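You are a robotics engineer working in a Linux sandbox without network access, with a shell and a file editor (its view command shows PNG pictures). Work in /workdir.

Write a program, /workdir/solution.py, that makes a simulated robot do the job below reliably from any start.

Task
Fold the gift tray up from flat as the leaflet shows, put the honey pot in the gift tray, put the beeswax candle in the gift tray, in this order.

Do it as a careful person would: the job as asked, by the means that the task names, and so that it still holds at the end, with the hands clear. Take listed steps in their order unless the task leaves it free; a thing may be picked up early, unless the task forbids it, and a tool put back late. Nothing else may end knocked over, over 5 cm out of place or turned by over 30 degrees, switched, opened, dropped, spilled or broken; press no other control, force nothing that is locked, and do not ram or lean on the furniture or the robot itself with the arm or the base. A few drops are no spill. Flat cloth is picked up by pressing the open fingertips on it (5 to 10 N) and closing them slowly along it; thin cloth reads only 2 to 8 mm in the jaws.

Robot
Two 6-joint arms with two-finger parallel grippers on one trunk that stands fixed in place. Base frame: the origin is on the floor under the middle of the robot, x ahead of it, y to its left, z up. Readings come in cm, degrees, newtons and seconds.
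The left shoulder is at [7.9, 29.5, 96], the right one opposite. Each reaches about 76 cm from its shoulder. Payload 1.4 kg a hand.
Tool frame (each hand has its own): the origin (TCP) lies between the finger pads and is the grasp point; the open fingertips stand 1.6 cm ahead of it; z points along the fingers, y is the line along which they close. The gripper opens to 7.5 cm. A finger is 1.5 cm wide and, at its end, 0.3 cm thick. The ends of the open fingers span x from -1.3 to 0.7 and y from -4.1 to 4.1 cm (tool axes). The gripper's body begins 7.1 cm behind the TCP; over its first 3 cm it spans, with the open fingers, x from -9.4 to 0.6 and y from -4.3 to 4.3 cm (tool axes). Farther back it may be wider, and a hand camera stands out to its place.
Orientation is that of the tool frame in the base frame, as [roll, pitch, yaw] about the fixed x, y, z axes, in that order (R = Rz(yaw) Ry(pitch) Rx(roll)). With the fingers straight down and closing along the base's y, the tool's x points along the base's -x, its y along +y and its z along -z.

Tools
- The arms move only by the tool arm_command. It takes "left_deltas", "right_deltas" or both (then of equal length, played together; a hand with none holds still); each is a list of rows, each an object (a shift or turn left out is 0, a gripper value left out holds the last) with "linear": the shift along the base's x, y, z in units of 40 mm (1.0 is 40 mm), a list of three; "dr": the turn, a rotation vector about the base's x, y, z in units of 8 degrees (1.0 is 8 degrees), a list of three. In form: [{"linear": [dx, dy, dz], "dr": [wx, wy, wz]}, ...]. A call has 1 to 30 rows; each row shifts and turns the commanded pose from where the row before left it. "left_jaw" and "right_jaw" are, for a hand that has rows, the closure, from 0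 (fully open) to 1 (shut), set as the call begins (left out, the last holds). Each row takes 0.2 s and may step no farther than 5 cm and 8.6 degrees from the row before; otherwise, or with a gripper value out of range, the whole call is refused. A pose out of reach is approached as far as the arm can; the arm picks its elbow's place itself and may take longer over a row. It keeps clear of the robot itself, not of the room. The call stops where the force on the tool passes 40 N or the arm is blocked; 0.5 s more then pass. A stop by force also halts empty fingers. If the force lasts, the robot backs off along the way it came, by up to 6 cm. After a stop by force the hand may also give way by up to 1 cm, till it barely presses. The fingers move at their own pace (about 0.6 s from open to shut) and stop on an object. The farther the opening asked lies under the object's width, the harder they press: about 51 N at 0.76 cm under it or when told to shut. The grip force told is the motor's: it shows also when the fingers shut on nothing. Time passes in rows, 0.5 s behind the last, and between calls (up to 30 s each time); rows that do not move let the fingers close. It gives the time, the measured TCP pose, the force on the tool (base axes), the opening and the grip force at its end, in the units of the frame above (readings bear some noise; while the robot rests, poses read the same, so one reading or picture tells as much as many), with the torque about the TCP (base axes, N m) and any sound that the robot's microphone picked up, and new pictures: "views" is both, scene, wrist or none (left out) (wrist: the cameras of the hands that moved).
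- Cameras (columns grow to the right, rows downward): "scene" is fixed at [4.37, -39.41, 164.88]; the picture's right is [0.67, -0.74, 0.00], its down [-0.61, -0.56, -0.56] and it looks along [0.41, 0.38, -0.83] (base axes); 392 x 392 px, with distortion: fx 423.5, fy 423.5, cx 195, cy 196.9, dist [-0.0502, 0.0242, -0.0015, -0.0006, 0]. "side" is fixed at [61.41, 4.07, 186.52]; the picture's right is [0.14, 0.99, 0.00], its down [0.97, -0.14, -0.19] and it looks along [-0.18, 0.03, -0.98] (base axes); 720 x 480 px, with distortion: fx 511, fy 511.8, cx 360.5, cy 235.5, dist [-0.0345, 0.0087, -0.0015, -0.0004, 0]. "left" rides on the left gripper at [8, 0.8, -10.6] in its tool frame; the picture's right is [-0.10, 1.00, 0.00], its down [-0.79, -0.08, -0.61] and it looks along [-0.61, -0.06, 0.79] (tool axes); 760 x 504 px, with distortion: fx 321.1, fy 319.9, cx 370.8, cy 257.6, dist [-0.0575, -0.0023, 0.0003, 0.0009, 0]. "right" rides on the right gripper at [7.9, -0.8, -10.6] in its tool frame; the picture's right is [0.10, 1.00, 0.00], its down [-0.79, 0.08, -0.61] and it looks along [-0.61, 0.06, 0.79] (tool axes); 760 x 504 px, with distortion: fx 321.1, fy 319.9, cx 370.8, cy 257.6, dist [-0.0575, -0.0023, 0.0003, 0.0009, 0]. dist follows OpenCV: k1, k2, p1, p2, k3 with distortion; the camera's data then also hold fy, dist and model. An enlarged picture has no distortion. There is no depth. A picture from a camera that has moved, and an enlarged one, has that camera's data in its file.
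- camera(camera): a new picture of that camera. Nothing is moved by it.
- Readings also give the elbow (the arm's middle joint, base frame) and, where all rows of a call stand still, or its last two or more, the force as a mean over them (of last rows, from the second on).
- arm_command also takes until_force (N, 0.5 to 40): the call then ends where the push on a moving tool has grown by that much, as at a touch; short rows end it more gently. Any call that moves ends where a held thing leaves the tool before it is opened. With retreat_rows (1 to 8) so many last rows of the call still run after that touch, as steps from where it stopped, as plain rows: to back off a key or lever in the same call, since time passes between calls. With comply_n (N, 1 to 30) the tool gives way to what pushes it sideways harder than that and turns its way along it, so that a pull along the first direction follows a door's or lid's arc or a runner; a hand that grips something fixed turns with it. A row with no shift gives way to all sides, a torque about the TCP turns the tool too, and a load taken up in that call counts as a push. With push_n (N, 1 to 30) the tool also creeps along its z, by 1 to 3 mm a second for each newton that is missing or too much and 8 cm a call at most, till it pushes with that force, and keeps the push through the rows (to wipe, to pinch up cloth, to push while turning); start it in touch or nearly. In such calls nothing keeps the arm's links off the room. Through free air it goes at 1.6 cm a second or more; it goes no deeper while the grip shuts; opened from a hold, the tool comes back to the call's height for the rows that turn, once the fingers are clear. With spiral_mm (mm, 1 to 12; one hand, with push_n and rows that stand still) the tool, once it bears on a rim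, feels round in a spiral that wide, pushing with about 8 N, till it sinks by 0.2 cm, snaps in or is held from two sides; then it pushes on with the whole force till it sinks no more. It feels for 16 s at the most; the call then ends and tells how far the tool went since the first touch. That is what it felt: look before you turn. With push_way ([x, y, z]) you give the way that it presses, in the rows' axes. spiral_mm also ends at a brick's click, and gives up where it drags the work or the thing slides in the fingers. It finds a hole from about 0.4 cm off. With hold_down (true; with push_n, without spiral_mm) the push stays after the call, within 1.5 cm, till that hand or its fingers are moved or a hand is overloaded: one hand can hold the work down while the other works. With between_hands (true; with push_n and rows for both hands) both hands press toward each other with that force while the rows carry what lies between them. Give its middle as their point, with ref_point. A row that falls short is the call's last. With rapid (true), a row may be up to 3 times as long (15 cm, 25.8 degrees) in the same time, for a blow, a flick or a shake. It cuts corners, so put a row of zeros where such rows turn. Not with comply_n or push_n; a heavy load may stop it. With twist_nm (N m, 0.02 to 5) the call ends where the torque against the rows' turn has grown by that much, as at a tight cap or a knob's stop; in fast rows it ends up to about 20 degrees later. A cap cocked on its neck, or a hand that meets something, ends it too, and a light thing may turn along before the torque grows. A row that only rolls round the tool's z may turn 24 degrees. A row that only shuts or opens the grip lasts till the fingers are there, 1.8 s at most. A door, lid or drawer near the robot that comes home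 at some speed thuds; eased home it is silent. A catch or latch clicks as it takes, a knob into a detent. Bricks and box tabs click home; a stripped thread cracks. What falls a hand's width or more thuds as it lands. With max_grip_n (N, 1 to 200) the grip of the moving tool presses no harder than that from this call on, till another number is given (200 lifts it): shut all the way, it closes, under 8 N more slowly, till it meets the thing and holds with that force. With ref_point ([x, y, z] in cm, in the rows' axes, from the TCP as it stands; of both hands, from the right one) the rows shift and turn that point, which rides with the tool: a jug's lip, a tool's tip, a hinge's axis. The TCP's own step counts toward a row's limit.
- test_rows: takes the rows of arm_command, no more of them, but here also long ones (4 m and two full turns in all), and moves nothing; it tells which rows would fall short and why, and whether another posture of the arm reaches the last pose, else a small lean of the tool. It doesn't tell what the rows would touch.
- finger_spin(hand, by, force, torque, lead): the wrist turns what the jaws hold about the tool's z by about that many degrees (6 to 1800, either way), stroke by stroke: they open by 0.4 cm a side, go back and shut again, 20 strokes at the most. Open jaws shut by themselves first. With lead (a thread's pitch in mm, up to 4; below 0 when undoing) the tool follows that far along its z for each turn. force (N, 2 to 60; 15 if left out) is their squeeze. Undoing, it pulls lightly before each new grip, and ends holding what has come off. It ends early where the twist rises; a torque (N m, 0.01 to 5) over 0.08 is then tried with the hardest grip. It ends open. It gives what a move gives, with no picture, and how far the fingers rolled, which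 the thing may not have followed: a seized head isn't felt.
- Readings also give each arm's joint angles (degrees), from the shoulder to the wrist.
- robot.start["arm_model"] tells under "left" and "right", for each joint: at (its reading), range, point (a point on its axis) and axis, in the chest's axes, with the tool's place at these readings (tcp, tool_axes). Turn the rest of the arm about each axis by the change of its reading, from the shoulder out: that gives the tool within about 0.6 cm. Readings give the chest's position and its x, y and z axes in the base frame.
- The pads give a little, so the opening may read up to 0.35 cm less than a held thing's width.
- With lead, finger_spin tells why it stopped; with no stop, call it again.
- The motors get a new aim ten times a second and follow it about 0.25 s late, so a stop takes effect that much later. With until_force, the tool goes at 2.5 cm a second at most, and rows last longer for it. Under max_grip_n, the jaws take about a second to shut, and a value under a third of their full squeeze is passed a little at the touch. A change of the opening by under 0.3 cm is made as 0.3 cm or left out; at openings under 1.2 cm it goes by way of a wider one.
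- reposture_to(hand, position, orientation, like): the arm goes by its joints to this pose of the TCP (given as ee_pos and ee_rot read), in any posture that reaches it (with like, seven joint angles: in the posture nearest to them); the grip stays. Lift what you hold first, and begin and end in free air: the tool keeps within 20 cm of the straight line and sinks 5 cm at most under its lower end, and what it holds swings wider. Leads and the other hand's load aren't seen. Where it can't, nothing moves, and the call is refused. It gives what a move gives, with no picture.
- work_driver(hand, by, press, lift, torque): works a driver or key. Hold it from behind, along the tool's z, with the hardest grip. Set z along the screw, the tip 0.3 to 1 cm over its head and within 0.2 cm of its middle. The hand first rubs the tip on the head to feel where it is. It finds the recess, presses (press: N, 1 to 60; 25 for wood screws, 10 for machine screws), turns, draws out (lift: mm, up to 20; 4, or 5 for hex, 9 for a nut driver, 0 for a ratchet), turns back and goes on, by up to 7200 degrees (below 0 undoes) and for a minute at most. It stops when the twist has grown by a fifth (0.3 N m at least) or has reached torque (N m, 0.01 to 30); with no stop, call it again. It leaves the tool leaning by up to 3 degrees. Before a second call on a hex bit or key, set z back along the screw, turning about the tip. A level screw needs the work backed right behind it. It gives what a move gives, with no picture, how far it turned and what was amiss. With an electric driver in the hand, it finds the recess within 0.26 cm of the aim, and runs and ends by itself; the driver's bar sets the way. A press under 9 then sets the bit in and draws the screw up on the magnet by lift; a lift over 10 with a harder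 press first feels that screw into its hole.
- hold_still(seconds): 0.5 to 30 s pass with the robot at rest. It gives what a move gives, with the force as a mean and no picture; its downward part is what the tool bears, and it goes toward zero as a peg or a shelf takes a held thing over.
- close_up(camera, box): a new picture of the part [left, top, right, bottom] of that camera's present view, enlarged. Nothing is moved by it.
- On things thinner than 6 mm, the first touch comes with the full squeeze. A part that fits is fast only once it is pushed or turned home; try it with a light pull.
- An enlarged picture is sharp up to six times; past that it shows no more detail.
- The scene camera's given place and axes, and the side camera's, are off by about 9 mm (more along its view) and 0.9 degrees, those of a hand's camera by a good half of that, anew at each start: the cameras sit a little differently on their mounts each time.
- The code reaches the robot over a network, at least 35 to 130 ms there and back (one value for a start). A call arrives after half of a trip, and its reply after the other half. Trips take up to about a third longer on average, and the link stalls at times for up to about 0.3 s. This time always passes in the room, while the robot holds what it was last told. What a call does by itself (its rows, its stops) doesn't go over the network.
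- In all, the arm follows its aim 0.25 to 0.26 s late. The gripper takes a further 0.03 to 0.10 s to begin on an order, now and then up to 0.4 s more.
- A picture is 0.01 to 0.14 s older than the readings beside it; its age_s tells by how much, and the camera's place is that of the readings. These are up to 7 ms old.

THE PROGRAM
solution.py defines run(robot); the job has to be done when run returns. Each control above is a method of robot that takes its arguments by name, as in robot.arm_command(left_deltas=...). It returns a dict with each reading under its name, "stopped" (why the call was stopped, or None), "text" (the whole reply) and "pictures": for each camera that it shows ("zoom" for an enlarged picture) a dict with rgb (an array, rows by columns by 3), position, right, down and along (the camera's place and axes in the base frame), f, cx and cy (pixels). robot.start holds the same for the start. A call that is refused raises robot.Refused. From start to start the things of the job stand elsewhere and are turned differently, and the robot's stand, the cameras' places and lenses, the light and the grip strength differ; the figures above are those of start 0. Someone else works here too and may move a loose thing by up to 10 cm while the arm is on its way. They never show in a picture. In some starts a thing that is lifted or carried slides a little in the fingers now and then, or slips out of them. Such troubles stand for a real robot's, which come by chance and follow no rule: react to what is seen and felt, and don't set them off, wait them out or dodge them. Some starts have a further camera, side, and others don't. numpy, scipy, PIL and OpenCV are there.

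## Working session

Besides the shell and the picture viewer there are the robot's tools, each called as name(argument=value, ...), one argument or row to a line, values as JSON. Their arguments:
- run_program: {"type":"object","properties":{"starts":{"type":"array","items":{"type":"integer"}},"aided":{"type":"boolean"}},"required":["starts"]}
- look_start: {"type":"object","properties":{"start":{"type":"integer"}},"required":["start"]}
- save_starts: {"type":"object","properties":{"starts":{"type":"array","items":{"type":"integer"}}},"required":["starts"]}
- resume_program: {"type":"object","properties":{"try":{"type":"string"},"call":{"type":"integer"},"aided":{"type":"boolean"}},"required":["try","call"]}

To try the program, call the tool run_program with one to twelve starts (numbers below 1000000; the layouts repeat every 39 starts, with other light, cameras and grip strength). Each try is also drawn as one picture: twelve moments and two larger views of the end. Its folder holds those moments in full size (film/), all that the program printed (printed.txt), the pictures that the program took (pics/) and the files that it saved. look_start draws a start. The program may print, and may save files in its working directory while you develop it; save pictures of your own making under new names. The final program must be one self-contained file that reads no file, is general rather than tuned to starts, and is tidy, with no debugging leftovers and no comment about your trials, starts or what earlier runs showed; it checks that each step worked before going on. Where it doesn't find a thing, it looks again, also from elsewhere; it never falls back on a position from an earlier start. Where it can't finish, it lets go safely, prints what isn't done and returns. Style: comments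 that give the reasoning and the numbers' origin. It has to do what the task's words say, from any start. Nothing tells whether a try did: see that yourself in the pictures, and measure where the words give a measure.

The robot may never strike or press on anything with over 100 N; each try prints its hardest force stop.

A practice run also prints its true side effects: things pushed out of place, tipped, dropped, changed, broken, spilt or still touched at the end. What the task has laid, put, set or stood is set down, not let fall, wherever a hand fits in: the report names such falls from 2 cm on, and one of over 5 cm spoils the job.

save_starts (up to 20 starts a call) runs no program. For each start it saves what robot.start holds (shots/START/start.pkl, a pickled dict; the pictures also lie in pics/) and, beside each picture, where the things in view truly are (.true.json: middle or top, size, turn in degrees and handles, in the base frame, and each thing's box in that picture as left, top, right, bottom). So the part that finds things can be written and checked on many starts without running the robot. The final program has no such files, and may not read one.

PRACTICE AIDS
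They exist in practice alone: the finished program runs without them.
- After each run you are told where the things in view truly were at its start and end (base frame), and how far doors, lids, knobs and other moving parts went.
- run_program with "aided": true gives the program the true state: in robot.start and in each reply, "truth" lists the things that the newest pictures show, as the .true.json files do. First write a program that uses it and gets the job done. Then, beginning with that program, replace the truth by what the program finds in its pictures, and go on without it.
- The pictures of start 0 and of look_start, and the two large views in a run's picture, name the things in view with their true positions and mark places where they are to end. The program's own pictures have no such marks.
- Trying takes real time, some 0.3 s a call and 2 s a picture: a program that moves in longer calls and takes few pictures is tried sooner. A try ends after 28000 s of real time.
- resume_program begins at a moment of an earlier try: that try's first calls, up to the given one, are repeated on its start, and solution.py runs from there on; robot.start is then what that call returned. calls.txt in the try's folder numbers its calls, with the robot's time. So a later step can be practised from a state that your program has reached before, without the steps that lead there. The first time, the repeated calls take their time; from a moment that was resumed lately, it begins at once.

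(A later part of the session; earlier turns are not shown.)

```bash
cd /workdir && cat src/f_job.py
```

```text
# ---------------------------------------------------------------- the job

# A crease keeps this part of a bend that is held for some seconds, less about 3 degrees.
KEPT, SETTING_TIME = 0.615, 4.0
# The ears fit under the rolled ends only if the long walls stand by themselves at 84 degrees or more.
WALL_ANGLE, EAR_ANGLE = 88.0, 88.0
# From 134 degrees on the roots of a wall's ears bear on the floor; this force takes it on to about 147.
CREASING_FORCE = 16.0
FIRST_BEND, DROOP, ROCK = 115.0, 10.0, 65.0
SCOOP_GAP, STRADDLE, PIN_FORCE = 5.5, 3.0, 11.0
# The inner fingertip's way in rolling an end: u, z, the hand's tilt, the opening.
ROLL = [(20.0, 11.0, 22, 0.0), (19.5, 4.8, 22, 0.0), (17.0, 5.3, 22, 0.0), (15.0, 6.8, 22, 0.0), (13.0, 7.5, 22, 0.0),
        (10.5, 7.5, 22, 5.0), (9.0, 7.5, 22, 5.0), (6.6, 7.2, 22, 5.0), (4.7, 6.0, 22, 5.0), (4.7, 4.4, 12, 4.5), (5.2, 3.0, 4, 3.9),
        (6.3, 2.5, 0, 2.8), (7.3, 2.5, 0, 1.8)]


def springs_back_to(bend):
    return KEPT * bend - 3


def overbend_for(angle):
    return (angle + 3) / KEPT


def leanings(tilts=(14, 28), ways=range(0, 360, 45), cameras=range(90, 271, 45)):
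    """(tilt, tool axes) for a finger that only has to press."""
    return [(tilt, pointing(camera, tilt, way)) for camera in cameras
            for tilt, way in [(0, 0), *itertools.product(tilts, ways)]]


class Job(Mover):
    def survey(self):
        """Calibrates the arms on the flat blank, and finds it, the table's edge, the pot and the candle."""
        start = self.robot.start["pictures"]
        shots = [(arm, view, arm.joints_in(view)) for arm in self.arms for view in [View(start[arm.name])]]
        for arm in self.arms:
            self.synchronise(arm)
        # From the outside across the table, then back at its front edge, then forward at the things.
        stations = [((38, 27, 97), 110, 5, 0), ((30, 18, 93), 165, 15, 180), ((30, 27, 99), 180, 8, 0),
                    ((34, 36, 95), 200, 4, 180), ((33, 16, 96), 215, 4, 180)]
        for number, ((x, y, z), camera, tilt, way) in enumerate(stations):
            self.travel({arm: Pose([x, y * arm.side, z], pointing(camera * arm.side, tilt, way)) for arm in self.arms},
                        gaps=dict.fromkeys(self.arms, OPEN))
            shots += [(arm, *self.picture(arm)) for arm in self.arms]
            if number == 2:
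                for arm in self.arms:
                    self.tracker.seat_camera(arm, [view for owner, view, _ in shots if owner is arm])
            if number >= 2 and self.make_out(shots):
                return
        raise Failed("the blank, the table's edge, the pot or the candle was not found")

    def make_out(self, shots):
        """Tries to find everything in the survey's pictures, taking the newest ones first."""
        self.tray.state[[0, 1, 5]] = 42, 0, 0
        self.tray.state[:] = search([view for _, view, _ in shots[-2:]], self.tray, 26, 2.0, 90, 5.0).state
        self.tracker.doubt(10, 30)
        sights = []
        for arm, view, joints in shots[::-1]:
            if self.tracker.fit(arm, view, joints, 6, 10):
                sights.append((arm, view, joints))
        for arm, view, joints in sights:
            arm.place_camera(view, arm.true_pose(joints), arm.error)
        if not all(sum(owner is arm for owner, _, _ in sights) >= 2 for arm in self.arms):
            return False
        self.edge = find_table_edge([view for _, view, _ in sights], 0)
        if self.edge is None:
            return False
        for name in SHAPES:
            self.things[name] = find_thing(name, [(view, self.tray) for _, view, _ in sights],
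                                           (self.edge + 4, -55), (self.edge + 40, 62))
        self.things = {name: foot for name, foot in self.things.items() if foot is not None}
        return len(self.things) == len(SHAPES)

    def watching(self, arm, distance=25):
        """A pose beside the tray from which this hand's camera sees it in the clear half of its picture."""
        axes = pointing(180 + 15 * arm.side, 35, -90 * arm.side)
        point = self.tray.middle - axes @ [-1, 0, distance]
        return self.above(arm, Pose([max(point[0], 30), *point[1:]], axes), CRUISE)

    def begin_alone(self, options, what, gap):
        """Brings a hand to the first pose of the best (score, arm, poses, ...), while the other watches from afar."""
        idle = {arm: self.watching(arm, 36) for arm in self.arms}
        paths, *chosen = self.choose([(score, {arm: poses, self.other(arm): [idle[self.other(arm)]] * len(poses)},
                                       arm, poses, *more) for score, arm, poses, *more in options], what)
        self.travel({arm: poses[0] for arm, poses in paths.items()}, gaps={chosen[0]: gap})
        return chosen

    def withdraw(self, arm, distance=4.5):
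        """Draws a hand straight back out of the work, and sets it to watch."""
        self.go(arm, arm.aim.back(distance), pace=1.5)
        self.travel({arm: self.watching(arm)})

    def review(self, *guesses):
        """Sets both hands to watch, and finds what has become of the tray; guesses are as for look."""
        self.travel({arm: self.watching(arm) for arm in self.arms})
        self.tray.lay()
        self.tracker.doubt(0.8, 4, folds=dict.fromkeys(HINGES, 2.5))
        self.look(*self.arms, guesses=guesses or ({},))

    def has_moved(self, *arms):
        """Looks at the tray once more, and tells whether it is no longer where the hands were sent for it."""
        before = self.tray.copy()
        self.look(*arms)
        return length(self.tray.middle - before.middle) > 1.5 or abs(wrap(self.tray.yaw - before.yaw)) > 6

    # ---- sliding the flat blank

    def slide(self, stages):
        """Slides the flat blank through these states with a fingertip of each hand pressed on it."""
        tray = self.tray
        choices = {arm: [] for arm in self.arms}
        for arm, (u, v) in itertools.product(self.arms, itertools.product((-11.5, -6, 0, 6, 11.5), (-8.5, 0, 8.5))):
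            points = np.array([stage.at(u, v, CARD) for stage in stages])
            if points[:, 0].min() > self.edge + 3 and (points[2] - stages[2].middle)[1] * arm.side > 4:
                # Fingers that point the way they go put no load on the soft wrist.
                way = (points[-1] - points[0]) / (length(points[-1] - points[0]) + 2)
                postures = [(self.ease(arm, poses[::2]) + axes[:, 2] @ way - tilt / 150, poses)
                            for tilt, axes in leanings() for poses in [[touching(point, axes) for point in points]]]
                choices[arm] += sorted(postures, key=lambda posture: -posture[0])[:4]
        # Fingers far apart and on opposite sides of the middle steer best.
        options = [(min(a, b, apart(left[::2], 0, right[::2], 0) - 5) + length(left[0].point - right[0].point) / 30
                    - length(left[0].point + right[0].point - 2 * tray.middle) / 20,
                    {arm: [poses[0].moved(4 * UP)] + poses for arm, poses in zip(self.arms, (left, right))})
                   for (a, left), (b, right) in itertools.product(*choices.values())]
        paths, = self.choose(options, "slide the blank")
        self.travel({arm: poses[0] for arm, poses in paths.items()}, gaps=dict.fromkeys(self.arms, 0.0))
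        if self.has_moved(*self.arms):
            return
        self.press({arm: poses[1] for arm, poses in paths.items()}, 4.5)
        # The soft arms trail and the fingers creep, so what is still missing is seen and made up.
        goal = stages[-1]
        for _ in range(5):
            spin, shift = wrap(goal.yaw - tray.yaw), goal.middle - tray.middle
            if abs(spin) < 4 and length(shift) < 0.9:
                break
            drags = {arm: [arm.aim.turned(part * spin * UP, tray.middle).moved(part * shift * [1, 1, 0]).point
                           for part in np.linspace(0.25, 1, 4)] for arm in self.arms}
            drags = {arm: [Pose(point, arm.aim.axes, arm.force) for point in points] for arm, points in drags.items()}
            if (min(self.room(arm, poses) for arm, poses in drags.items()) < 0.3 or not self.allowed(drags)
                    or max(length(arm.aim.point - arm.pose.point) for arm in self.arms) > 3.5):
                break
            self.move(drags, pace=1.5, rest=2)
            tray.move(0.7 * spin * UP, tray.middle, 0.7 * shift).lay()
            self.tracker.doubt(2, 10)
            self.look(*self.arms, span=4, loaded=True)
        self.move({arm: [arm.pose.moved(UP), arm.pose.moved([0, 2 * arm.side, 6])] for arm in self.arms}, pace=2.5, rest=1)
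        self.tracker.doubt(1, 4)
        self.look(*self.arms)

    def way_to_edge(self):
        """The next stages toward lying lengthwise to the robot, with one end flap out over the table's edge."""
        askew = wrap(self.tray.yaw, 180)
        plans = [self.tray.stages([self.edge + 9 if abs(askew) < 40 else max(self.edge + 13, 32), lane],
                                  np.clip(-askew, -50, 50)) for lane in np.arange(-14, 15, 2)]
        # Both hands work best in the middle, but the blank must pass the pot and the candle.
        return max(plans, key=lambda plan: 10 * min(self.berth(*plan[1:]), 3) - abs(plan[-1].middle[1]))

    def arrived(self, stages, shift, spin):
        return length(stages[-1].middle - self.tray.middle) < shift and abs(wrap(stages[-1].yaw - self.tray.yaw)) < spin

    # ---- folding

    def swing(self, arm, hinge, hold, angle):
        """Turns a gripped panel about its crease; the table holds the floor against it."""
        angles = np.linspace(self.tray.lay()[hinge], angle, int(abs(angle - self.tray[hinge]) / 12) + 2)
        self.go(arm, *[self.tray.folded(hinge, a).place(hinge, hold) for a in angles], pace=0.9, rest=1)
        self.tray[hinge] = angle

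    def crease(self, arm, hinge, hold, bend):
        """Overbends a gripped panel, follows it back to where it stands by itself, and lets go."""
        self.swing(arm, hinge, hold, bend)
        self.wait(SETTING_TIME)
        self.swing(arm, hinge, hold, springs_back_to(bend))
        self.let_go(arm)

    def pinch(self, arm):
        self.grip(arm, 0)
        # The card reads 0.2 cm in the jaws.
        if arm.gap < 0.08:
            raise Failed("the fingers missed the card")

    def let_go(self, arm):
        self.grip(arm, STRADDLE)
        self.go(arm, arm.aim.back(4.5), pace=1.5)

    def wall_holds(self, s, places=(-3, 0, 3), leans=(-30, -15, 0, 15, 30)):
        return [on_panel(u, s * (WALL_HINGE + 2.3), lean - 90 * s, flip)
                for u in places for lean in leans for flip in SIGNS]

    def scoops(self, hand, s, places):
        """The two best ways (score, poses) for a hand to slip a finger under a flat wall and swing it up."""
        tray, ways = self.tray, []
        for hold in self.wall_holds(s, places):
            swing = [tray.folded(("wall", s), a).place(("wall", s), hold) for a in (35, 80, FIRST_BEND)]
            # The lower fingertip goes 2.4 cm in under the wall, clear of the table, where it would jam.
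            entry = touching(tray.at(hold.point[0], s * (WALL_EDGE - 2.4), 0.6), swing[0].axes, SCOOP_GAP)
            outside = entry.moved(4.5 * s * tray.axes[:, 1])
            poses = [outside.moved(3 * UP), outside, entry]
            ways.append((min(self.ease(hand, poses, SCOOP_GAP), self.ease(hand, swing)), poses))
        return sorted(ways, key=lambda way: -way[0])[:2]

    def scoop(self, hand, wall, entry, pivot, axis, tip):
        """Has the blank tipped about an axis by tip(degrees) till a wall's edge is up, and goes in under it."""
        tray, flat = self.tray, self.tray.copy()
        spot = wall, flat.local(entry.point)[0], wall[1] * WALL_EDGE
        rate = np.radians(np.cross(axis, flat.face(*spot)[0] - pivot)[2])
        for _ in range(6):
            edge = tray.face(*spot)[0]
            if 2.0 < edge[2] - TABLE < 4.4:
                self.go(hand, entry.moved((edge - flat.face(*spot)[0]) * [1, 1, 0]), pace=0.8)
                tray.state[:] = flat.state
                return
            more = np.clip((TABLE + 3.0 - edge[2]) / rate, -6, 12)
            tip(more)
            tray.move(more * axis, pivot)
            self.tracker.doubt(0.7, 2, 6, dict.fromkeys(HINGES, 3.0))
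            self.look(self.other(hand), hand)
        raise Failed("the blank did not tip up")

    def stand_up(self, hand, wall):
        """Shuts the fingers on the wall that lies on the lower one, and folds it."""
        self.pinch(hand)
        self.tray[wall] = 30
        self.tracker.doubt(1.0, 3, 3, {wall: 5})
        self.look(self.other(hand), loaded=True)
        self.crease(hand, wall, self.tray.hold_of(wall, hand.pose), FIRST_BEND)
        self.review(*({wall: angle} for angle in (self.tray[wall], 45, 22, 0)))

    def first_wall(self):
        """Seesaws the blank on the table's edge to get under a long wall, and folds that."""
        tray = self.tray
        far, options = np.sign(tray.axes[0, 0]), []
        for hand in self.arms:
            presser, s, presses = self.other(hand), int(far * hand.side), []
            for lever, v, tilt, way in itertools.product((2.6, 1.9, 1.2), (2.5, 4.5), (15, 22, 30, 36), (0, 30)):
                point = tray.at(0, -s * v, CARD)
                point += tray.axes[:, 0] * (self.edge - lever - point[0]) / tray.axes[0, 0]
                touch = touching(point, pointing(180, tilt, 180 - hand.side * way))
                poses = [touch.moved(3 * UP), touch, touch.moved(-0.35 * lever * UP)]
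                # The nearer to the robot, the more the hand has to lean back over the rising blank.
                shy = max(17.5 - 0.11 * tilt * cos(way) - touch.point[0], 0)
                presses.append((min(self.ease(presser, poses), 1.5) + lever / 2 - max(tilt - 22, 0) / 20 - shy, poses, lever))
            options += [(min(a, apart(scoop[1:], SCOOP_GAP, press[1:], 0) - 3) + b / 2, {hand: scoop, presser: press},
                         hand, ("wall", s), lever)
                        for a, scoop in self.scoops(hand, s, (3 * far, 5.5 * far)) for b, press, lever in presses]
        paths, hand, wall, lever = self.choose(options, "seesaw the blank")
        presser = self.other(hand)
        self.travel({arm: poses[0] for arm, poses in paths.items()}, gaps={hand: SCOOP_GAP, presser: 0})
        if self.has_moved(*self.arms):
            return
        self.move({arm: poses[1:2] for arm, poses in paths.items()}, pace=0.5)
        # The soft arm goes little more than half of the way that it is sent against the card.
        self.scoop(hand, wall, paths[hand][2], np.array([self.edge, 0, TABLE]), -LEFT,
                   lambda more: self.go(presser, presser.aim.moved(-1.8 * lever * sin(more) * UP), pace=0.3, rest=1))
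        self.go(presser, presser.aim.moved(2 * UP), pace=0.5)
        self.withdraw(presser, 3)
        self.stand_up(hand, wall)

    def take(self, arm, panel, hold):
        """Goes down over a standing panel from just above it and grips it. Returns the grip as it came out."""
        pose = self.tray.place(panel, hold)
        self.go(arm, pose.back(4.5), pose)
        self.pinch(arm)
        return self.tray.hold_of(panel, arm.pose)

    def second_wall(self, s):
        """Tips the blank up by the standing wall to get under the other one, and folds that."""
        tray, standing, options = self.tray, ("wall", -s), []
        pivot, axis = tray.at(0, -s * WALL_HINGE), s * tray.axes[:, 0]
        for hand in self.arms:
            holder = self.other(hand)
            for (a, scoop), hold in itertools.product(self.scoops(hand, s, (-3, 0, 3)), self.wall_holds(-s)):
                pose = tray.place(standing, hold)
                poses = [pose.back(4.5), pose, pose.turned(24 * axis, pivot)]
                b = min(self.ease(holder, poses, STRADDLE), apart(scoop, SCOOP_GAP, poses, STRADDLE) - 5)
                options.append((min(a, b) + (a + b) / 10, {hand: scoop, holder: poses}, hand, hold))
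        paths, hand, hold = self.choose(options, "tip the blank up")
        holder, before = self.other(hand), tray.copy()
        self.travel({arm: poses[0] for arm, poses in paths.items()}, gaps={hand: SCOOP_GAP, holder: STRADDLE})
        if self.has_moved(*self.arms):
            return
        _, outside, entry = tray.follow(before, paths[hand])
        self.go(hand, outside)
        self.take(holder, standing, hold)
        upright = holder.aim

        def tip(more):
            self.go(holder, holder.aim.turned(more * axis, pivot), pace=0.6, rest=1)

        # The crease opens by some degrees before it bears the blank's weight.
        tip(DROOP)
        tray[standing] -= DROOP
        self.scoop(hand, ("wall", s), entry, pivot, axis, tip)
        self.go(holder, upright, pace=0.6)
        tray[standing] += DROOP
        self.let_go(holder)
        self.travel({holder: self.watching(holder)})
        self.stand_up(hand, ("wall", s))

    def ways_across(self):
        """(score, stages) of the best ways to lie crosswise, turning either way, so that each hand has one end."""
        tray, ways = self.tray, []
        for spin in wrap(np.array([90, -90]) - tray.yaw):
            plans = [tray.stages([max(self.edge + 7, x), lane], spin) for x in (32, 35, 38) for lane in range(-8, 15, 2)]
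            ways += [max(((min(self.berth(*plan[1:]), 3) - abs(plan[-1].middle[1]) / 20 - abs(plan[-1].middle[0] - 35) / 10,
                           plan) for plan in plans), key=lambda way: way[0])] if abs(spin) < 110 else []
        return ways

    def turn_across(self):
        """Drags the tray round by a wall; where the wrist can't do all of the turn, half of it is done."""
        tray, options = self.tray, []
        for (berth, stages), count, s, upright in itertools.product(self.ways_across(), (5, 3), SIGNS, (0, 1)):
            wall = "wall", s
            held = [stage.folded(wall, max(tray[wall], 85 * upright)) for stage in stages[:count]]
            for arm, hold in itertools.product(self.arms, self.wall_holds(s, (0,))):
                poses = [stage.place(wall, hold) for stage in [tray, *held[::2], stages[count - 1]]]
                poses = [poses[0].back(4.5)] + poses + [poses[-1].back(4.5)]
                room = min(self.ease(arm, poses, STRADDLE), berth, 1.5)
                if room > 0.2:
                    options.append((min(room, 0.8) * count + (room + berth) / 4, arm, poses, wall, hold, held))
        arm, _, wall, hold, held = self.begin_alone(options, "turn the tray", STRADDLE)
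        if self.has_moved(*self.arms):
            return
        hold = self.take(arm, wall, hold)
        self.go(arm, *[stage.place(wall, hold).moved(0.7 * UP) for stage in [tray, *held[1:]]])
        tray.state[:6] = held[-1].state[:6]
        self.go(arm, tray.place(wall, hold), pace=0.5)
        self.let_go(arm)
        self.review()

    def pin(self, works, spots, swept, what, gap):
        """Chooses among (score, arm, poses, ...) for one hand, and pins the floor at one of the spots with the other.

        The pinning hand keeps clear of the tray as it is and as it will be (swept). Returns the
        working hand, which is then at its first pose, its poses and the rest; None if the tray has moved.
        """
        tray, options = self.tray, []
        for worker in self.arms:
            holder = self.other(worker)
            best = sorted((work for work in works if work[1] is worker and work[0] > 0), key=lambda work: -work[0])[:6]
            for spot, (tilt, axes) in itertools.product(spots, leanings()) if best else ():
                touch = touching(tray.at(*spot, CARD), axes)
                pin = [touch.back(6), touch]
                b = min(self.ease(holder, pin, 0, tray), self.ease(holder, pin[1:], 0, swept)) - tilt / 100
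                for a, _, poses, *more in best if b > 0 else ():
                    c = apart(poses, gap, pin[1:], 0) - 5
                    options.append((min(a, b, c) + (a + b + min(c, 5)) / 10,
                                    {worker: poses, holder: pin + pin[1:] * (len(poses) - 2)}, worker, *more))
        paths, worker, *more = self.choose(options, what)
        holder, before = self.other(worker), tray.copy()
        self.travel({arm: poses[0] for arm, poses in paths.items()}, gaps={worker: gap, holder: 0})
        if self.has_moved(*self.arms):
            return None
        touch, = tray.follow(before, paths[holder][1:2])
        self.press({holder: touch}, PIN_FORCE)
        self.tracker.doubt(0.3, 1.5)
        self.look(worker)
        return worker, tray.follow(before, paths[worker]), *more

    def unpin(self, holder):
        self.go(holder, holder.pose, holder.pose.back(6), pace=2)

    def set_wall(self, s):
        """Pushes a wall over the floor and presses its crease, so that it stands upright afterward."""
        tray, wall, works = self.tray, ("wall", s), []
        bend, inward = overbend_for(WALL_ANGLE), -s * tray.axes[:, 1]
        top = np.array([tray.face(wall, u, s * WALL_EDGE)[0] for u in np.arange(-6, 6, 0.3)])
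        for arm, u, (tilt, axes) in itertools.product(self.arms, (-3, 3), leanings((20, 35))):
            if axes[:, 2] @ inward > -0.01 and tray.at(u, 0)[1] * arm.side > tray.middle[1] * arm.side:
                faces = [tray.folded(wall, a).face(wall, u, s * (WALL_HINGE + 4.1)) for a in np.linspace(tray[wall], bend, 9)]
                arc = [touching(point, axes, 0, normal) for point, normal in faces]
                poses = [arc[0].moved(5 * UP - 2.5 * inward), arc[0].moved(-2.5 * inward)] + arc
                # A flank that overhangs the wall's top edge would jam on it.
                flank = min(finger_room(arc[0], 0, top) + 0.5, 0.3)
                room = min(self.ease(arm, poses, 0, tray, wall), 2)
                works.append((min(room + axes[:, 2] @ inward, 3 * room, 1.5 + 4 * flank), arm, poses))
        taken = self.pin(works, [(u, -2.5 * s) for u in (-5, 5)], tray.folded(wall, bend), "push a wall over", 0)
        if taken:
            arm, poses = taken
            self.go(arm, *poses[:3], pace=0.8, rest=1)
            self.insist(arm, poses[3:], 5.5)
            # A wall that has been pressed before and still leans needs more.
            force = CREASING_FORCE + 3 * (tray[wall] > 76)
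            self.go(arm, poses[-1].pressing(force * (0.47 * inward - 0.88 * UP)))
            self.wait(SETTING_TIME)
            self.go(arm, poses[-1], *poses[-3::-2], poses[0])
            self.unpin(self.other(arm))
            self.review(*({wall: angle, ("ear", 1, s): ears, ("ear", -1, s): ears}
                          for angle, ears in ((WALL_ANGLE, -13), (94, -35), (78, 0), (62, 0), (45, 0))))

    def fold_ear(self, e, s):
        tray, ear, works = self.tray, ("ear", e, s), []
        bend = overbend_for(EAR_ANGLE)
        for arm, lean, flip in itertools.product(self.arms, (-30, -15, 0, 15, 30), SIGNS):
            hold = on_panel(e * (EAR_HINGE + 3.7), s * (WALL_HINGE + 2.5), lean - 90 * s, flip)
            swing = [tray.folded(ear, a).place(ear, hold) for a in np.linspace(tray[ear] + 12, bend, 5)]
            poses = [swing[0].back(4.5)] + swing
            works.append((min(self.ease(arm, poses[:2], 4.0), self.ease(arm, swing, 0.3, tray, ear)), arm, poses, hold))
        places = (6, 11.5) if tray["outer", -e] < 10 else (6,)
        taken = self.pin(works, [(-e * u, v) for u in places for v in (-2, 2)], tray, "fold an ear", 4.0)
        if taken:
            arm, _, hold = taken
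            # The wrist's roll is nearly used up, so the jaws do the first degrees as they shut.
            tray[ear] += 12
            hold = self.take(arm, ear, hold)
            tray["wall", s] = WALL_ANGLE
            self.crease(arm, ear, hold, bend)
            self.unpin(self.other(arm))
            self.review(*({ear: angle} for angle in (EAR_ANGLE, 65, 45, 22, 0)))

    def raise_end(self, e):
        """Rocks the tray up over the crease of an end flap, which lies on the table; the flap then stands off it."""
        tray, flap, options = self.tray, ("outer", e), []
        pivot, axis = tray.at(e * OUTER_HINGE, 0), e * tray.axes[:, 1]
        for arm, s in itertools.product(self.arms, SIGNS):
            for hold in self.wall_holds(s, leans=(-35, -20, 20, 35)):
                pose = tray.place(("wall", s), hold)
                poses = [pose.back(4.5)] + [pose.turned(a * axis, pivot) for a in np.linspace(0, ROCK, 4)]
                room = min(self.ease(arm, poses[:2], STRADDLE, tray, ("wall", s)), self.ease(arm, poses))
                options.append((room * max(-poses[-1].axes[2, 2], 0.1), arm, poses, ("wall", s), hold))
        arm, _, wall, hold = self.begin_alone(options, "rock the tray", STRADDLE)
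        if self.has_moved(*self.arms):
            return
        self.take(arm, wall, hold)
        pivot, axis = tray.at(e * OUTER_HINGE, 0), e * tray.axes[:, 1]
        poses = [arm.aim.turned(a * axis, pivot) for a in np.linspace(0, ROCK, 7)]
        self.go(arm, *poses[1:], pace=0.9)
        self.wait(SETTING_TIME)
        self.go(arm, *poses[-2::-1], pace=0.9)
        self.let_go(arm)
        self.review(*({flap: angle} for angle in (springs_back_to(ROCK), 22, 8)))

    def roll_end(self, e):
        """Sweeps an end flap up and over with one finger while the other backs it, and pinches its tabs home."""
        tray, works = self.tray, []
        inward = angle_of(*(-e * tray.axes[:2, 0]))
        for arm, camera in itertools.product(self.arms, (90, -90)):
            poses = []
            for u, z, tilt, gap in ROLL:
                axes = pointing(inward + camera, tilt, inward)
                closing = axes[:, 1] * np.sign(axes[:, 1] @ unit(inward))
                poses.append(Pose(tray.at(e * u, 0, z) - gap / 2 * closing, axes))
            works.append((min(self.ease(arm, poses[:5]), self.ease(arm, poses[5:], 5.0)), arm, poses))
        taken = self.pin(works, [(-e * u, v) for u in (4, 6) for v in (-2.5, 0, 2.5)], tray, "roll an end", ROLL[0][3])
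        if taken:
            arm, poses = taken
            for (*_, gap), pose in zip(ROLL[1:], poses[1:]):
                self.insist(arm, [pose], 4.0, gap=gap, pace=0.6)
                self.peek(arm)
            self.grip(arm, 0, max_grip_n=25)
            self.wait(2)
            self.peek(arm)
            self.let_go(arm)
            self.unpin(self.other(arm))
            self.review(*({("outer", e): a, ("top", e): b, ("inner", e): b}
                          for a, b in ((90, 90), (52, 52), (52, 35), (52, 18), (52, 0))))

    def locked(self, e):
        return self.tray["outer", e] > 75 and self.tray["top", e] + self.tray["inner", e] > 150

    def next_fold(self):
        """The leaflet's first step that is not done yet, as (method, arguments...); None when the tray stands."""
        tray = self.tray
        low, high = sorted(SIGNS, key=lambda s: tray["wall", s])
        open_ends = [e for e in SIGNS if not self.locked(e)]
        if tray["wall", high] < 40:
            stages = self.way_to_edge()
            placed = self.arrived(stages, 4, 7) and abs(stages[-1].middle - tray.middle)[0] < 1.5
            return (self.first_wall,) if placed else (self.slide, stages)
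        if tray["wall", low] < 40:
            return self.second_wall, low
        if open_ends and not any(self.arrived(stages, 5, 15) for _, stages in self.ways_across()):
            return (self.turn_across,)
        if len(open_ends) == 2 and tray["wall", low] < 82:
            return self.set_wall, low
        todo = ([(self.fold_ear, e, s) for e in open_ends for s in SIGNS if not 78 < tray["ear", e, s] < 102]
                + [(self.raise_end, e) for e in open_ends if tray["outer", e] < 27]
                + [(self.roll_end, e) for e in open_ends])
        return todo[0] if todo else None
```

```bash
cd /workdir && cat src/d_see.py
```

```text
# ---------------------------------------------------------------- seeing

class View:
    """One picture with its camera; the camera's pose may be corrected by a fit."""

    def __init__(self, picture):
        self.rgb = np.asarray(picture["rgb"])
        self.position = np.array(picture["position"], float)
        self.axes = np.array([picture["right"], picture["down"], picture["along"]], float)
        self.focal = np.array([picture["f"], picture.get("fy", picture["f"])], float)
        self.centre = np.array([picture["cx"], picture["cy"]], float)
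        self.dist = picture.get("dist", [0.0] * 5)
        red, green, blue = cv2.split(cv2.GaussianBlur(self.rgb.astype(np.float32), (0, 0), 0.7))
        # Green against blue is 0.6 to 0.9 on the yellow card, lit or shaded, and under 0.35 on wood.
        self.yellow = (green - blue) / (green + blue + 16)
        dark = (np.maximum(red, green) < 62) & (self.yellow < 0.42)
        # Broad dark areas are the robot's hands; the card's dark cut edges are too thin to count.
        self.hidden = cv2.dilate(cv2.morphologyEx(dark.astype(np.uint8), cv2.MORPH_OPEN, np.ones((9, 9))),
                                 np.ones((7, 7))).astype(np.float32)
        # +1 where the picture is yellow, -1 where it is not, 0 where a hand is in the way.
        self.vote = np.clip((self.yellow - 0.4) / 0.1, -1, 1) * (1 - self.hidden)

    def project(self, points):
        local = (np.asarray(points, float) - self.position) @ self.axes.T
        depth = np.maximum(local[..., 2], 1e-3)
        x, y = local[..., 0] / depth, local[..., 1] / depth
        k1, k2, p1, p2, k3 = self.dist
        r = np.minimum(x * x + y * y, 3.0)
        gain = 1 + k1 * r + k2 * r * r + k3 * r ** 3
        bent = np.stack([x * gain + 2 * p1 * x * y + p2 * (r + 2 * x * x),
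                         y * gain + p1 * (r + 2 * y * y) + 2 * p2 * x * y], -1)
        return np.clip(bent * self.focal + self.centre, -1e4, 1e4)

    def ground(self, pixel, height):
        """Where the ray through a pixel meets a level plane."""
        lens = np.array([[self.focal[0], 0, self.centre[0]], [0, self.focal[1], self.centre[1]], [0, 0, 1]])
        ray = np.r_[cv2.undistortPoints(np.array([[pixel]], float), lens, np.array(self.dist))[0, 0], 1] @ self.axes
        return self.position + ray * (height - self.position[2]) / min(ray[2], -1e-3)

    def sample(self, image, pixels, outside=0.0):
        pixels = pixels.astype(np.float32)
        return cv2.remap(image, pixels[..., 0], pixels[..., 1], cv2.INTER_LINEAR,
                         borderMode=cv2.BORDER_CONSTANT, borderValue=outside)


def edge_points(tray, sides=0):
    """Points along the cut edges (sides of 1 or -1 put them on a face), their way out of the card, its normal."""
    rotations, shifts = (part[EDGE_PANEL] for part in tray.frames())
    points = np.einsum("nij,nj->ni", rotations, EDGE_PLACE + np.multiply.outer(sides, UP) * CARD / 2) + shifts
    return points, np.einsum("nij,nj->ni", rotations, EDGE_OUT), rotations[:, :, 2]


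def covered(tray, eye, points, own=None):
    """Whether a panel (other than each point's own) lies between the eye and the points."""
    hit = np.zeros(len(points), bool)
    for k, (rotation, shift, panel) in enumerate(zip(*tray.frames(), PANELS.values())):
        a, b = (eye - shift) @ rotation, (points - shift) @ rotation
        t = a[2] / np.where(abs(a[2] - b[:, 2]) < 1e-9, 1e-9, a[2] - b[:, 2])
        cross = a[:2] + t[:, None] * (b[:, :2] - a[:2])
        outline = np.array(panel[3])
        edge = np.roll(outline, -1, 0) - outline
        offset = cross[:, None] - outline
        area = edge[:, 0] * offset[..., 1] - edge[:, 1] * offset[..., 0]
        inside = (area >= 0).all(1) | (area <= 0).all(1)
        hit |= inside & (t > 0) & (t < 1) & (True if own is None else own != k)
    return hit


def backed(tray, eye, points, own=None):
    """Whether the eye sees card in the direction of the points, however far behind them."""
    return covered(tray, eye, eye + 3 * (points - eye), own)


def match_edges(view, tray, reach):
    """Looks across each visible model edge, up to reach pixels, for where the yellow ends.

    Returns which points were looked at, which were found, where, the direction looked along, and on which face.
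    """
    eye = view.position
    middles, outward, facing = edge_points(tray)
    to_eye = (eye - middles) / length(eye - middles)[:, None]
    cut_shows = (outward * to_eye).sum(1) > 0.3
    sides = np.sign((facing * to_eye).sum(1))
    pixels = view.project(middles)
    along = view.project(middles + 0.05 * np.cross(facing, outward)) - pixels
    normal = along[:, ::-1] * [1, -1] / (length(along)[:, None] + 1e-9)
    wide, thick = ((normal * (view.project(middles + 0.05 * way) - pixels)).sum(1) / 0.05 for way in (outward, facing))
    # A face seen nearly edge-on (under 2.5 px per cm) shows too little yellow, but its brown cut
    # face ends the yellow of the card behind it. So does that of any edge with card behind.
    thin = abs(wide) < 2.5
    near, far = (backed(tray, eye, middles + 0.6 * way * sides[:, None] * facing, EDGE_PANEL) for way in SIGNS)
    sides = np.where(thin & ~near, -sides, sides)
    normal *= np.where(thin, -sides * np.sign(thick), np.sign(wide))[:, None]
    points = edge_points(tray, sides)[0]
    pixels = view.project(points)
    usable = np.where(thin, cut_shows & (near | far) & (abs(thick) > 5),
                      cut_shows | (EDGE_PANEL == 0) | ~backed(tray, eye, points + 0.3 * outward, EDGE_PANEL))
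    usable &= ~covered(tray, eye, points - 0.15 * outward, EDGE_PANEL)
    usable &= view.sample(view.hidden, pixels[None], 1.0)[0] < 0.5
    steps = np.arange(-reach - 3, reach + 4)
    line = pixels[:, None] + steps[None, :, None] * normal[:, None]
    profile = view.sample(view.yellow, line)
    inner = (profile[:, :-6] + profile[:, 1:-5] + profile[:, 2:-4]) / 3
    drop = inner - (profile[:, 4:-2] + profile[:, 5:-1]) / 2
    drop[(inner < 0.45) | (view.sample(view.hidden, line, 1.0)[:, 3:-3] > 0.5)] = 0
    weight = np.minimum(drop, 0.35) * np.exp(-0.5 * (steps[3:-3] / reach) ** 2) + 0.1 * drop
    peak = (drop >= np.roll(drop, 1, 1)) & (drop >= np.roll(drop, -1, 1))
    peak[:, [0, -1]] = False
    best = np.argmax(weight * peak, 1)
    rows = np.arange(len(best))
    found = usable & peak[rows, best] & (drop[rows, best] > 0.17)
    before, here, after = (drop[rows, np.clip(best + k, 0, 2 * reach)] for k in (-1, 0, 1))
    fine = np.clip(0.5 * (before - after) / np.minimum(before - 2 * here + after, -1e-6), -0.5, 0.5)
    return usable, found, pixels + (best - reach + fine)[:, None] * normal, normal, sides


def search(views, tray, span, step, yaw_span, yaw_step):
    """The tray shifted and turned on a grid to where its outline best parts yellow from the rest."""
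    probes = []
    for view in views:
        points, outward, _ = (part[EDGE_PANEL > 0][::3] for part in edge_points(tray))
        outside = points + max(0.6, step / 2) * outward
        outside = outside[~backed(tray, view.position, outside)]
        inside = points - max(0.6, step / 2) * outward
        probes.append((np.r_[inside, outside] - tray.middle, np.r_[np.ones(len(inside)), -np.ones(len(outside))]))
    steps = step * np.arange(-round(span / step), round(span / step) + 1)
    shifts = np.array([[x, y, 0] for x in steps for y in steps])
    yaws = yaw_step * np.arange(-round(yaw_span / yaw_step), round(yaw_span / yaw_step) + 1)
    score = np.array([sum(view.sample(view.vote, view.project((tray.middle + shifts)[:, None]
                                                               + points @ turn(yaw * UP).T)) @ signs
                          for view, (points, signs) in zip(views, probes)) for yaw in yaws])
    # Among equal scores the nearest place wins.
    score = score - 0.3 * length(shifts) / step - 0.3 * abs(yaws)[:, None] / yaw_step
    yaw, shift = np.unravel_index(score.argmax(), score.shape)
    return tray.copy().move(yaws[yaw] * UP, tray.middle, shifts[shift])


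def find_fingertips(views, guesses):
    """The two open fingertips: the top of what stays dark in all of one hand's pictures, near each guess."""
    bright = cv2.GaussianBlur(np.max([view.rgb.max(2) for view in views], 0).astype(np.float32), (0, 0), 0.6)
    tips = []
    for left, top in guesses.astype(int) - 45:
        patch = cv2.resize(bright[top:top + 130, left:left + 90], None, fx=3, fy=3)
        dark = cv2.morphologyEx((patch < np.percentile(patch, [8, 70]).mean()).astype(np.uint8),
                                cv2.MORPH_OPEN, np.ones((7, 7)))
        labels = ndimage.label(dark)[0]
        rows, columns = np.nonzero(labels == np.bincount(labels[-1], minlength=2)[1:].argmax() + 1)
        if len(rows) == 0 or rows.min() == 0:
            return None
        tips.append([left + (columns[rows < rows.min() + 6].mean() - 1) / 3, top + (rows.min() - 1) / 3])
    return np.array(tips)


def find_table_edge(views, y):
    """x of the table's front edge at y: the longest straight step from dark to the table's pale wood."""
    xs, ys = np.arange(5, 50, 0.1), np.arange(-30, 30, 0.5)
    best = (0.0, None)
    for slope in np.arange(-0.06, 0.061, 0.01):
        grid = np.stack(np.broadcast_arrays(xs[:, None] + slope * ys, y + ys, TABLE), -1)
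        support = np.zeros(len(xs) - 6)
        for view in views:
            pixels = view.project(grid)
            blue = view.sample(view.rgb[..., 2].astype(np.float32), pixels, np.nan)
            yellow = view.sample(view.yellow, pixels) > 0.55
            wood = np.percentile(view.rgb[..., 2], 80)
            step = np.clip((blue[6:] - blue[:-6]) / wood, 0, 0.6) * (blue[6:] > 0.5 * wood)
            support += np.nansum(step * ~yellow[:-6], 1)
        support = ndimage.gaussian_filter1d(support, 2.0)
        best = max(best, (support.max(), xs[3 + support.argmax()]), key=lambda pair: pair[0])
    # A full step of 0.6 along 12 cm is the least that counts.
    return best[1] if best[0] > 0.6 * 24 else None


# Radius against height of the two things, as measured in pictures.
SHAPES = {"honey pot": np.array([[2.55, 0.1], [2.6, 4.9], [2.55, 6.5]]),
          "beeswax candle": np.array([[2.2, 0.1], [2.3, 1.0], [2.15, 2.0], [1.8, 3.0], [1.25, 4.0], [0.5, 4.7]])}


def outline_score(view, shape, feet, offset, tray=None):
    """For each foot point, how much more deeply coloured it is just inside the thing's outline than outside."""
    red, green, blue = cv2.split(view.rgb.astype(np.float32))
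    colour = np.clip(((red - blue) / (red + blue + 16) - 0.3) / 0.3, 0, 1)
    usable = 1 - view.hidden
    for corners in tray.outlines() if tray else []:
        if ((corners - view.position) @ view.axes[2]).min() > 1:
            hull = cv2.convexHull(view.project(corners).astype(np.int32))
            cv2.polylines(cv2.fillConvexPoly(usable, hull, 0), [hull], True, 0, 9)
    ray = feet + 3 * UP - view.position
    level = np.cross(ray, UP)
    rising = np.cross(level, ray)
    around = np.arange(0, 360, 12)[:, None, None]
    normal = cos(around) * level / length(level)[:, None] + sin(around) * rising / length(rising)[:, None]
    flat = length(normal[..., :2])[..., None] + 1e-6
    radius, height = shape[(flat * shape[:, 0] + normal[..., 2:] * shape[:, 1]).argmax(-1)].transpose(2, 0, 1)
    rim = feet + radius[..., None] * normal * [1, 1, 0] / flat + height[..., None] * UP
    inside, outside = view.project(rim - offset * normal), view.project(rim + offset * normal)
    seen = view.sample(usable, inside) * view.sample(usable, outside)
    return (seen * (view.sample(colour, inside) - view.sample(colour, outside))).mean(0)


def orangeness(view, foot):
    """How far the reddest part of what stands there leans to red: honey is above 0.22, wax and card below."""
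    points = foot + np.mgrid[-1.5:1.6:0.5, -1.5:1.6:0.5, 0.5:4.6:0.5].reshape(3, -1).T
    red, green, blue = view.sample(view.rgb.astype(np.float32), view.project(points)[None])[0].T
    deep = (red - blue) / (red + blue + 16) > 0.5
    return np.percentile(((red - green) / (red + green + 1))[deep], 85) if deep.sum() > 60 else np.nan


def find_thing(name, sights, low, high):
    """The foot of a thing that stands between two corners on the table, from (view, tray) pairs, or None."""
    shape = SHAPES[name]
    feet = np.mgrid[low[0]:high[0], low[1]:high[1], TABLE:TABLE + 1].reshape(3, -1).T
    scores = np.array([outline_score(view, shape, feet, 0.8, tray) for view, tray in sights])
    # The leaflet's yellow drawings stand off the table, so no two views agree on a place for them.
    total = scores.sum(0)
    for _ in range(6):
        best = total.argmax()
        if scores[:, best].max() > 0.35:
            clear = [view for (view, _), score in zip(sights, scores[:, best]) if score > 0.7 * scores[:, best].max()]
            hues = [hue for hue in (orangeness(view, feet[best]) for view in clear) if not np.isnan(hue)]
            if hues and (np.median(hues) > 0.22) == (name == "honey pot"):
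                near = feet[best] + np.mgrid[-1.5:1.55:0.1, -1.5:1.55:0.1, 0:1].reshape(3, -1).T
                return near[sum(outline_score(view, shape, near, 0.25, tray) for view, tray in sights).argmax()]
        total[length(feet - feet[best]) < 6] = -1
    return None


class Tracker:
    """A Kalman filter over both arms' calibration and the tray, fed with the card's edges in hand pictures.

    The hands truly lie some degrees and millimetres from their readings. Constant joint offsets,
    a shift of the arm and the camera's seat explain that to about 1 mm and 0.4 degrees.
    """

    ARM_SPREAD = np.r_[[0.5] * 3, [0.4] * 3, [1.0, 1.0, 1.0, 1.5, 1.5, 2.0], [0.7] * 3]
    # The corner of each open finger that its camera sees as the tip, in tool axes from the TCP.
    FINGERTIPS = np.array([[0.72, -3.92, 1.55], [0.72, 3.92, 1.55]])

    def __init__(self, arms):
        self.arms = arms
        self.tray = Tray(np.r_[42.0, 0.0, TABLE, np.zeros(3 + len(HINGES))])
        self.spread = np.diag(np.r_[self.ARM_SPREAD, self.ARM_SPREAD, np.full(len(self.tray.state), 0.2)] ** 2)
        self.doubt(10, 30)

    def reset(self, index, spread):
        self.spread[index, :] = self.spread[:, index] = 0
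        self.spread[index, index] = spread ** 2

    def doubt(self, shift, yaw, lean=0.0, folds=None):
        """Says how far off the tray's state may be now that it was handled; without lean it lies on the table."""
        for k, spread in enumerate([shift, shift, shift if lean else 0.03, lean + 0.15, lean + 0.15, yaw]):
            self.reset(30 + k, spread)
        for hinge, spread in (folds or {}).items():
            self.reset(36 + HINGES.index(hinge), spread)

    def part(self, arm):
        return slice(0, 15) if arm is self.arms[0] else slice(15, 30)

    @property
    def state(self):
        return np.r_[self.arms[0].error, self.arms[1].error, self.tray.state]

    def store(self, state, spread):
        for arm in self.arms:
            arm.error = state[self.part(arm)].copy()
        self.tray.state[:] = state[30:48]
        self.spread = spread[:48, :48].copy()

    def seat_camera(self, arm, views):
        """Finds how the camera sits on its hand from where it sees the open fingertips."""
        view, state = views[0], self.state

        def tips(x):
            arm.place_camera(view, Pose(TIP, np.eye(3)), x[self.part(arm)])
            return view.project(self.FINGERTIPS).ravel()

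        joints, guess = arm.joints_in(view), tips(state)
        slope = np.array([tips(state + step) - guess for step in 0.01 * np.eye(48)]).T / 0.01
        arm.place_camera(view, arm.true_pose(joints, np.zeros(15)), np.zeros(15))
        seen = find_fingertips(views, guess.reshape(2, 2))
        if seen is None:
            return False
        miss = seen.ravel() - guess
        weight = np.linalg.inv(slope @ self.spread @ slope.T + 1.5 ** 2 * np.eye(4))
        if miss @ weight @ miss > 25:
            return False
        gain = self.spread @ slope.T @ weight
        self.store(state + gain @ miss, self.spread - gain @ slope @ self.spread)
        return True

    def fit(self, arm, view, joints, span=1.5, yaw_span=6.0, loaded=False):
        """Corrects the state from one picture and the camera's pose in it. Returns how well it fits; 0 if not."""
        # The last six numbers are this one picture's unexplained hand pose, which grows under load.
        wobble = np.repeat([0.4, 1.2] if loaded else [0.12, 0.4], 3)
        prior = np.r_[self.state, np.zeros(6)]
        spread = np.diag(np.r_[np.zeros(48), wobble ** 2])
        spread[:48, :48] = self.spread
        precision = np.linalg.inv(spread)

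        def model(x):
            hand = arm.true_pose(joints, x[self.part(arm)])
            arm.place_camera(view, hand.turned(x[51:], hand.point).moved(x[48:51]), x[self.part(arm)])
            return Tray(x[30:48])

        def misses(x):
            points = edge_points(model(x), sides)[0][found]
            return np.einsum("ni,ni->n", view.project(points) - pixels[found], normals[found])

        state = prior.copy()
        tray = model(state)
        if span > 3:
            tray = search([view], tray, span, 1.5, yaw_span, 5.0)
        state[30:48] = search([view], tray, min(span, 2.0), 0.5, min(yaw_span, 6.0), 2.0).state
        free = np.r_[np.arange(48)[self.part(arm)], 30:54]
        for reach in (16, 16, 10, 6, 4):
            usable, found, pixels, normals, sides = match_edges(view, model(state), reach)
            if found.sum() < 25:
                break
            miss, slope = misses(state), np.zeros((found.sum(), len(state)))
            slope[:, free] = np.array([misses(state + step) - miss for step in 0.01 * np.eye(54)[free]]).T / 0.01
            start, left = state, miss
            for _ in range(4):
                weighted = slope.T / (reach / 3) ** 2 / (1 + (4 * left / reach) ** 2)
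                spread = np.linalg.inv(precision + weighted @ slope)
                state = prior + spread @ weighted @ (slope @ (start - prior) - miss)
                left = miss + slope @ (state - start)
        usable, found, *_ = match_edges(view, model(state), 3)
        self.quality = usable.sum(), found.sum(), (state - prior) @ precision @ (state - prior)
        if found.sum() < max(25, 0.55 * usable.sum()) or self.quality[2] > 70:
            model(prior)
            return 0
        self.store(state, spread)
        return found.sum() - usable.sum() / 2
```

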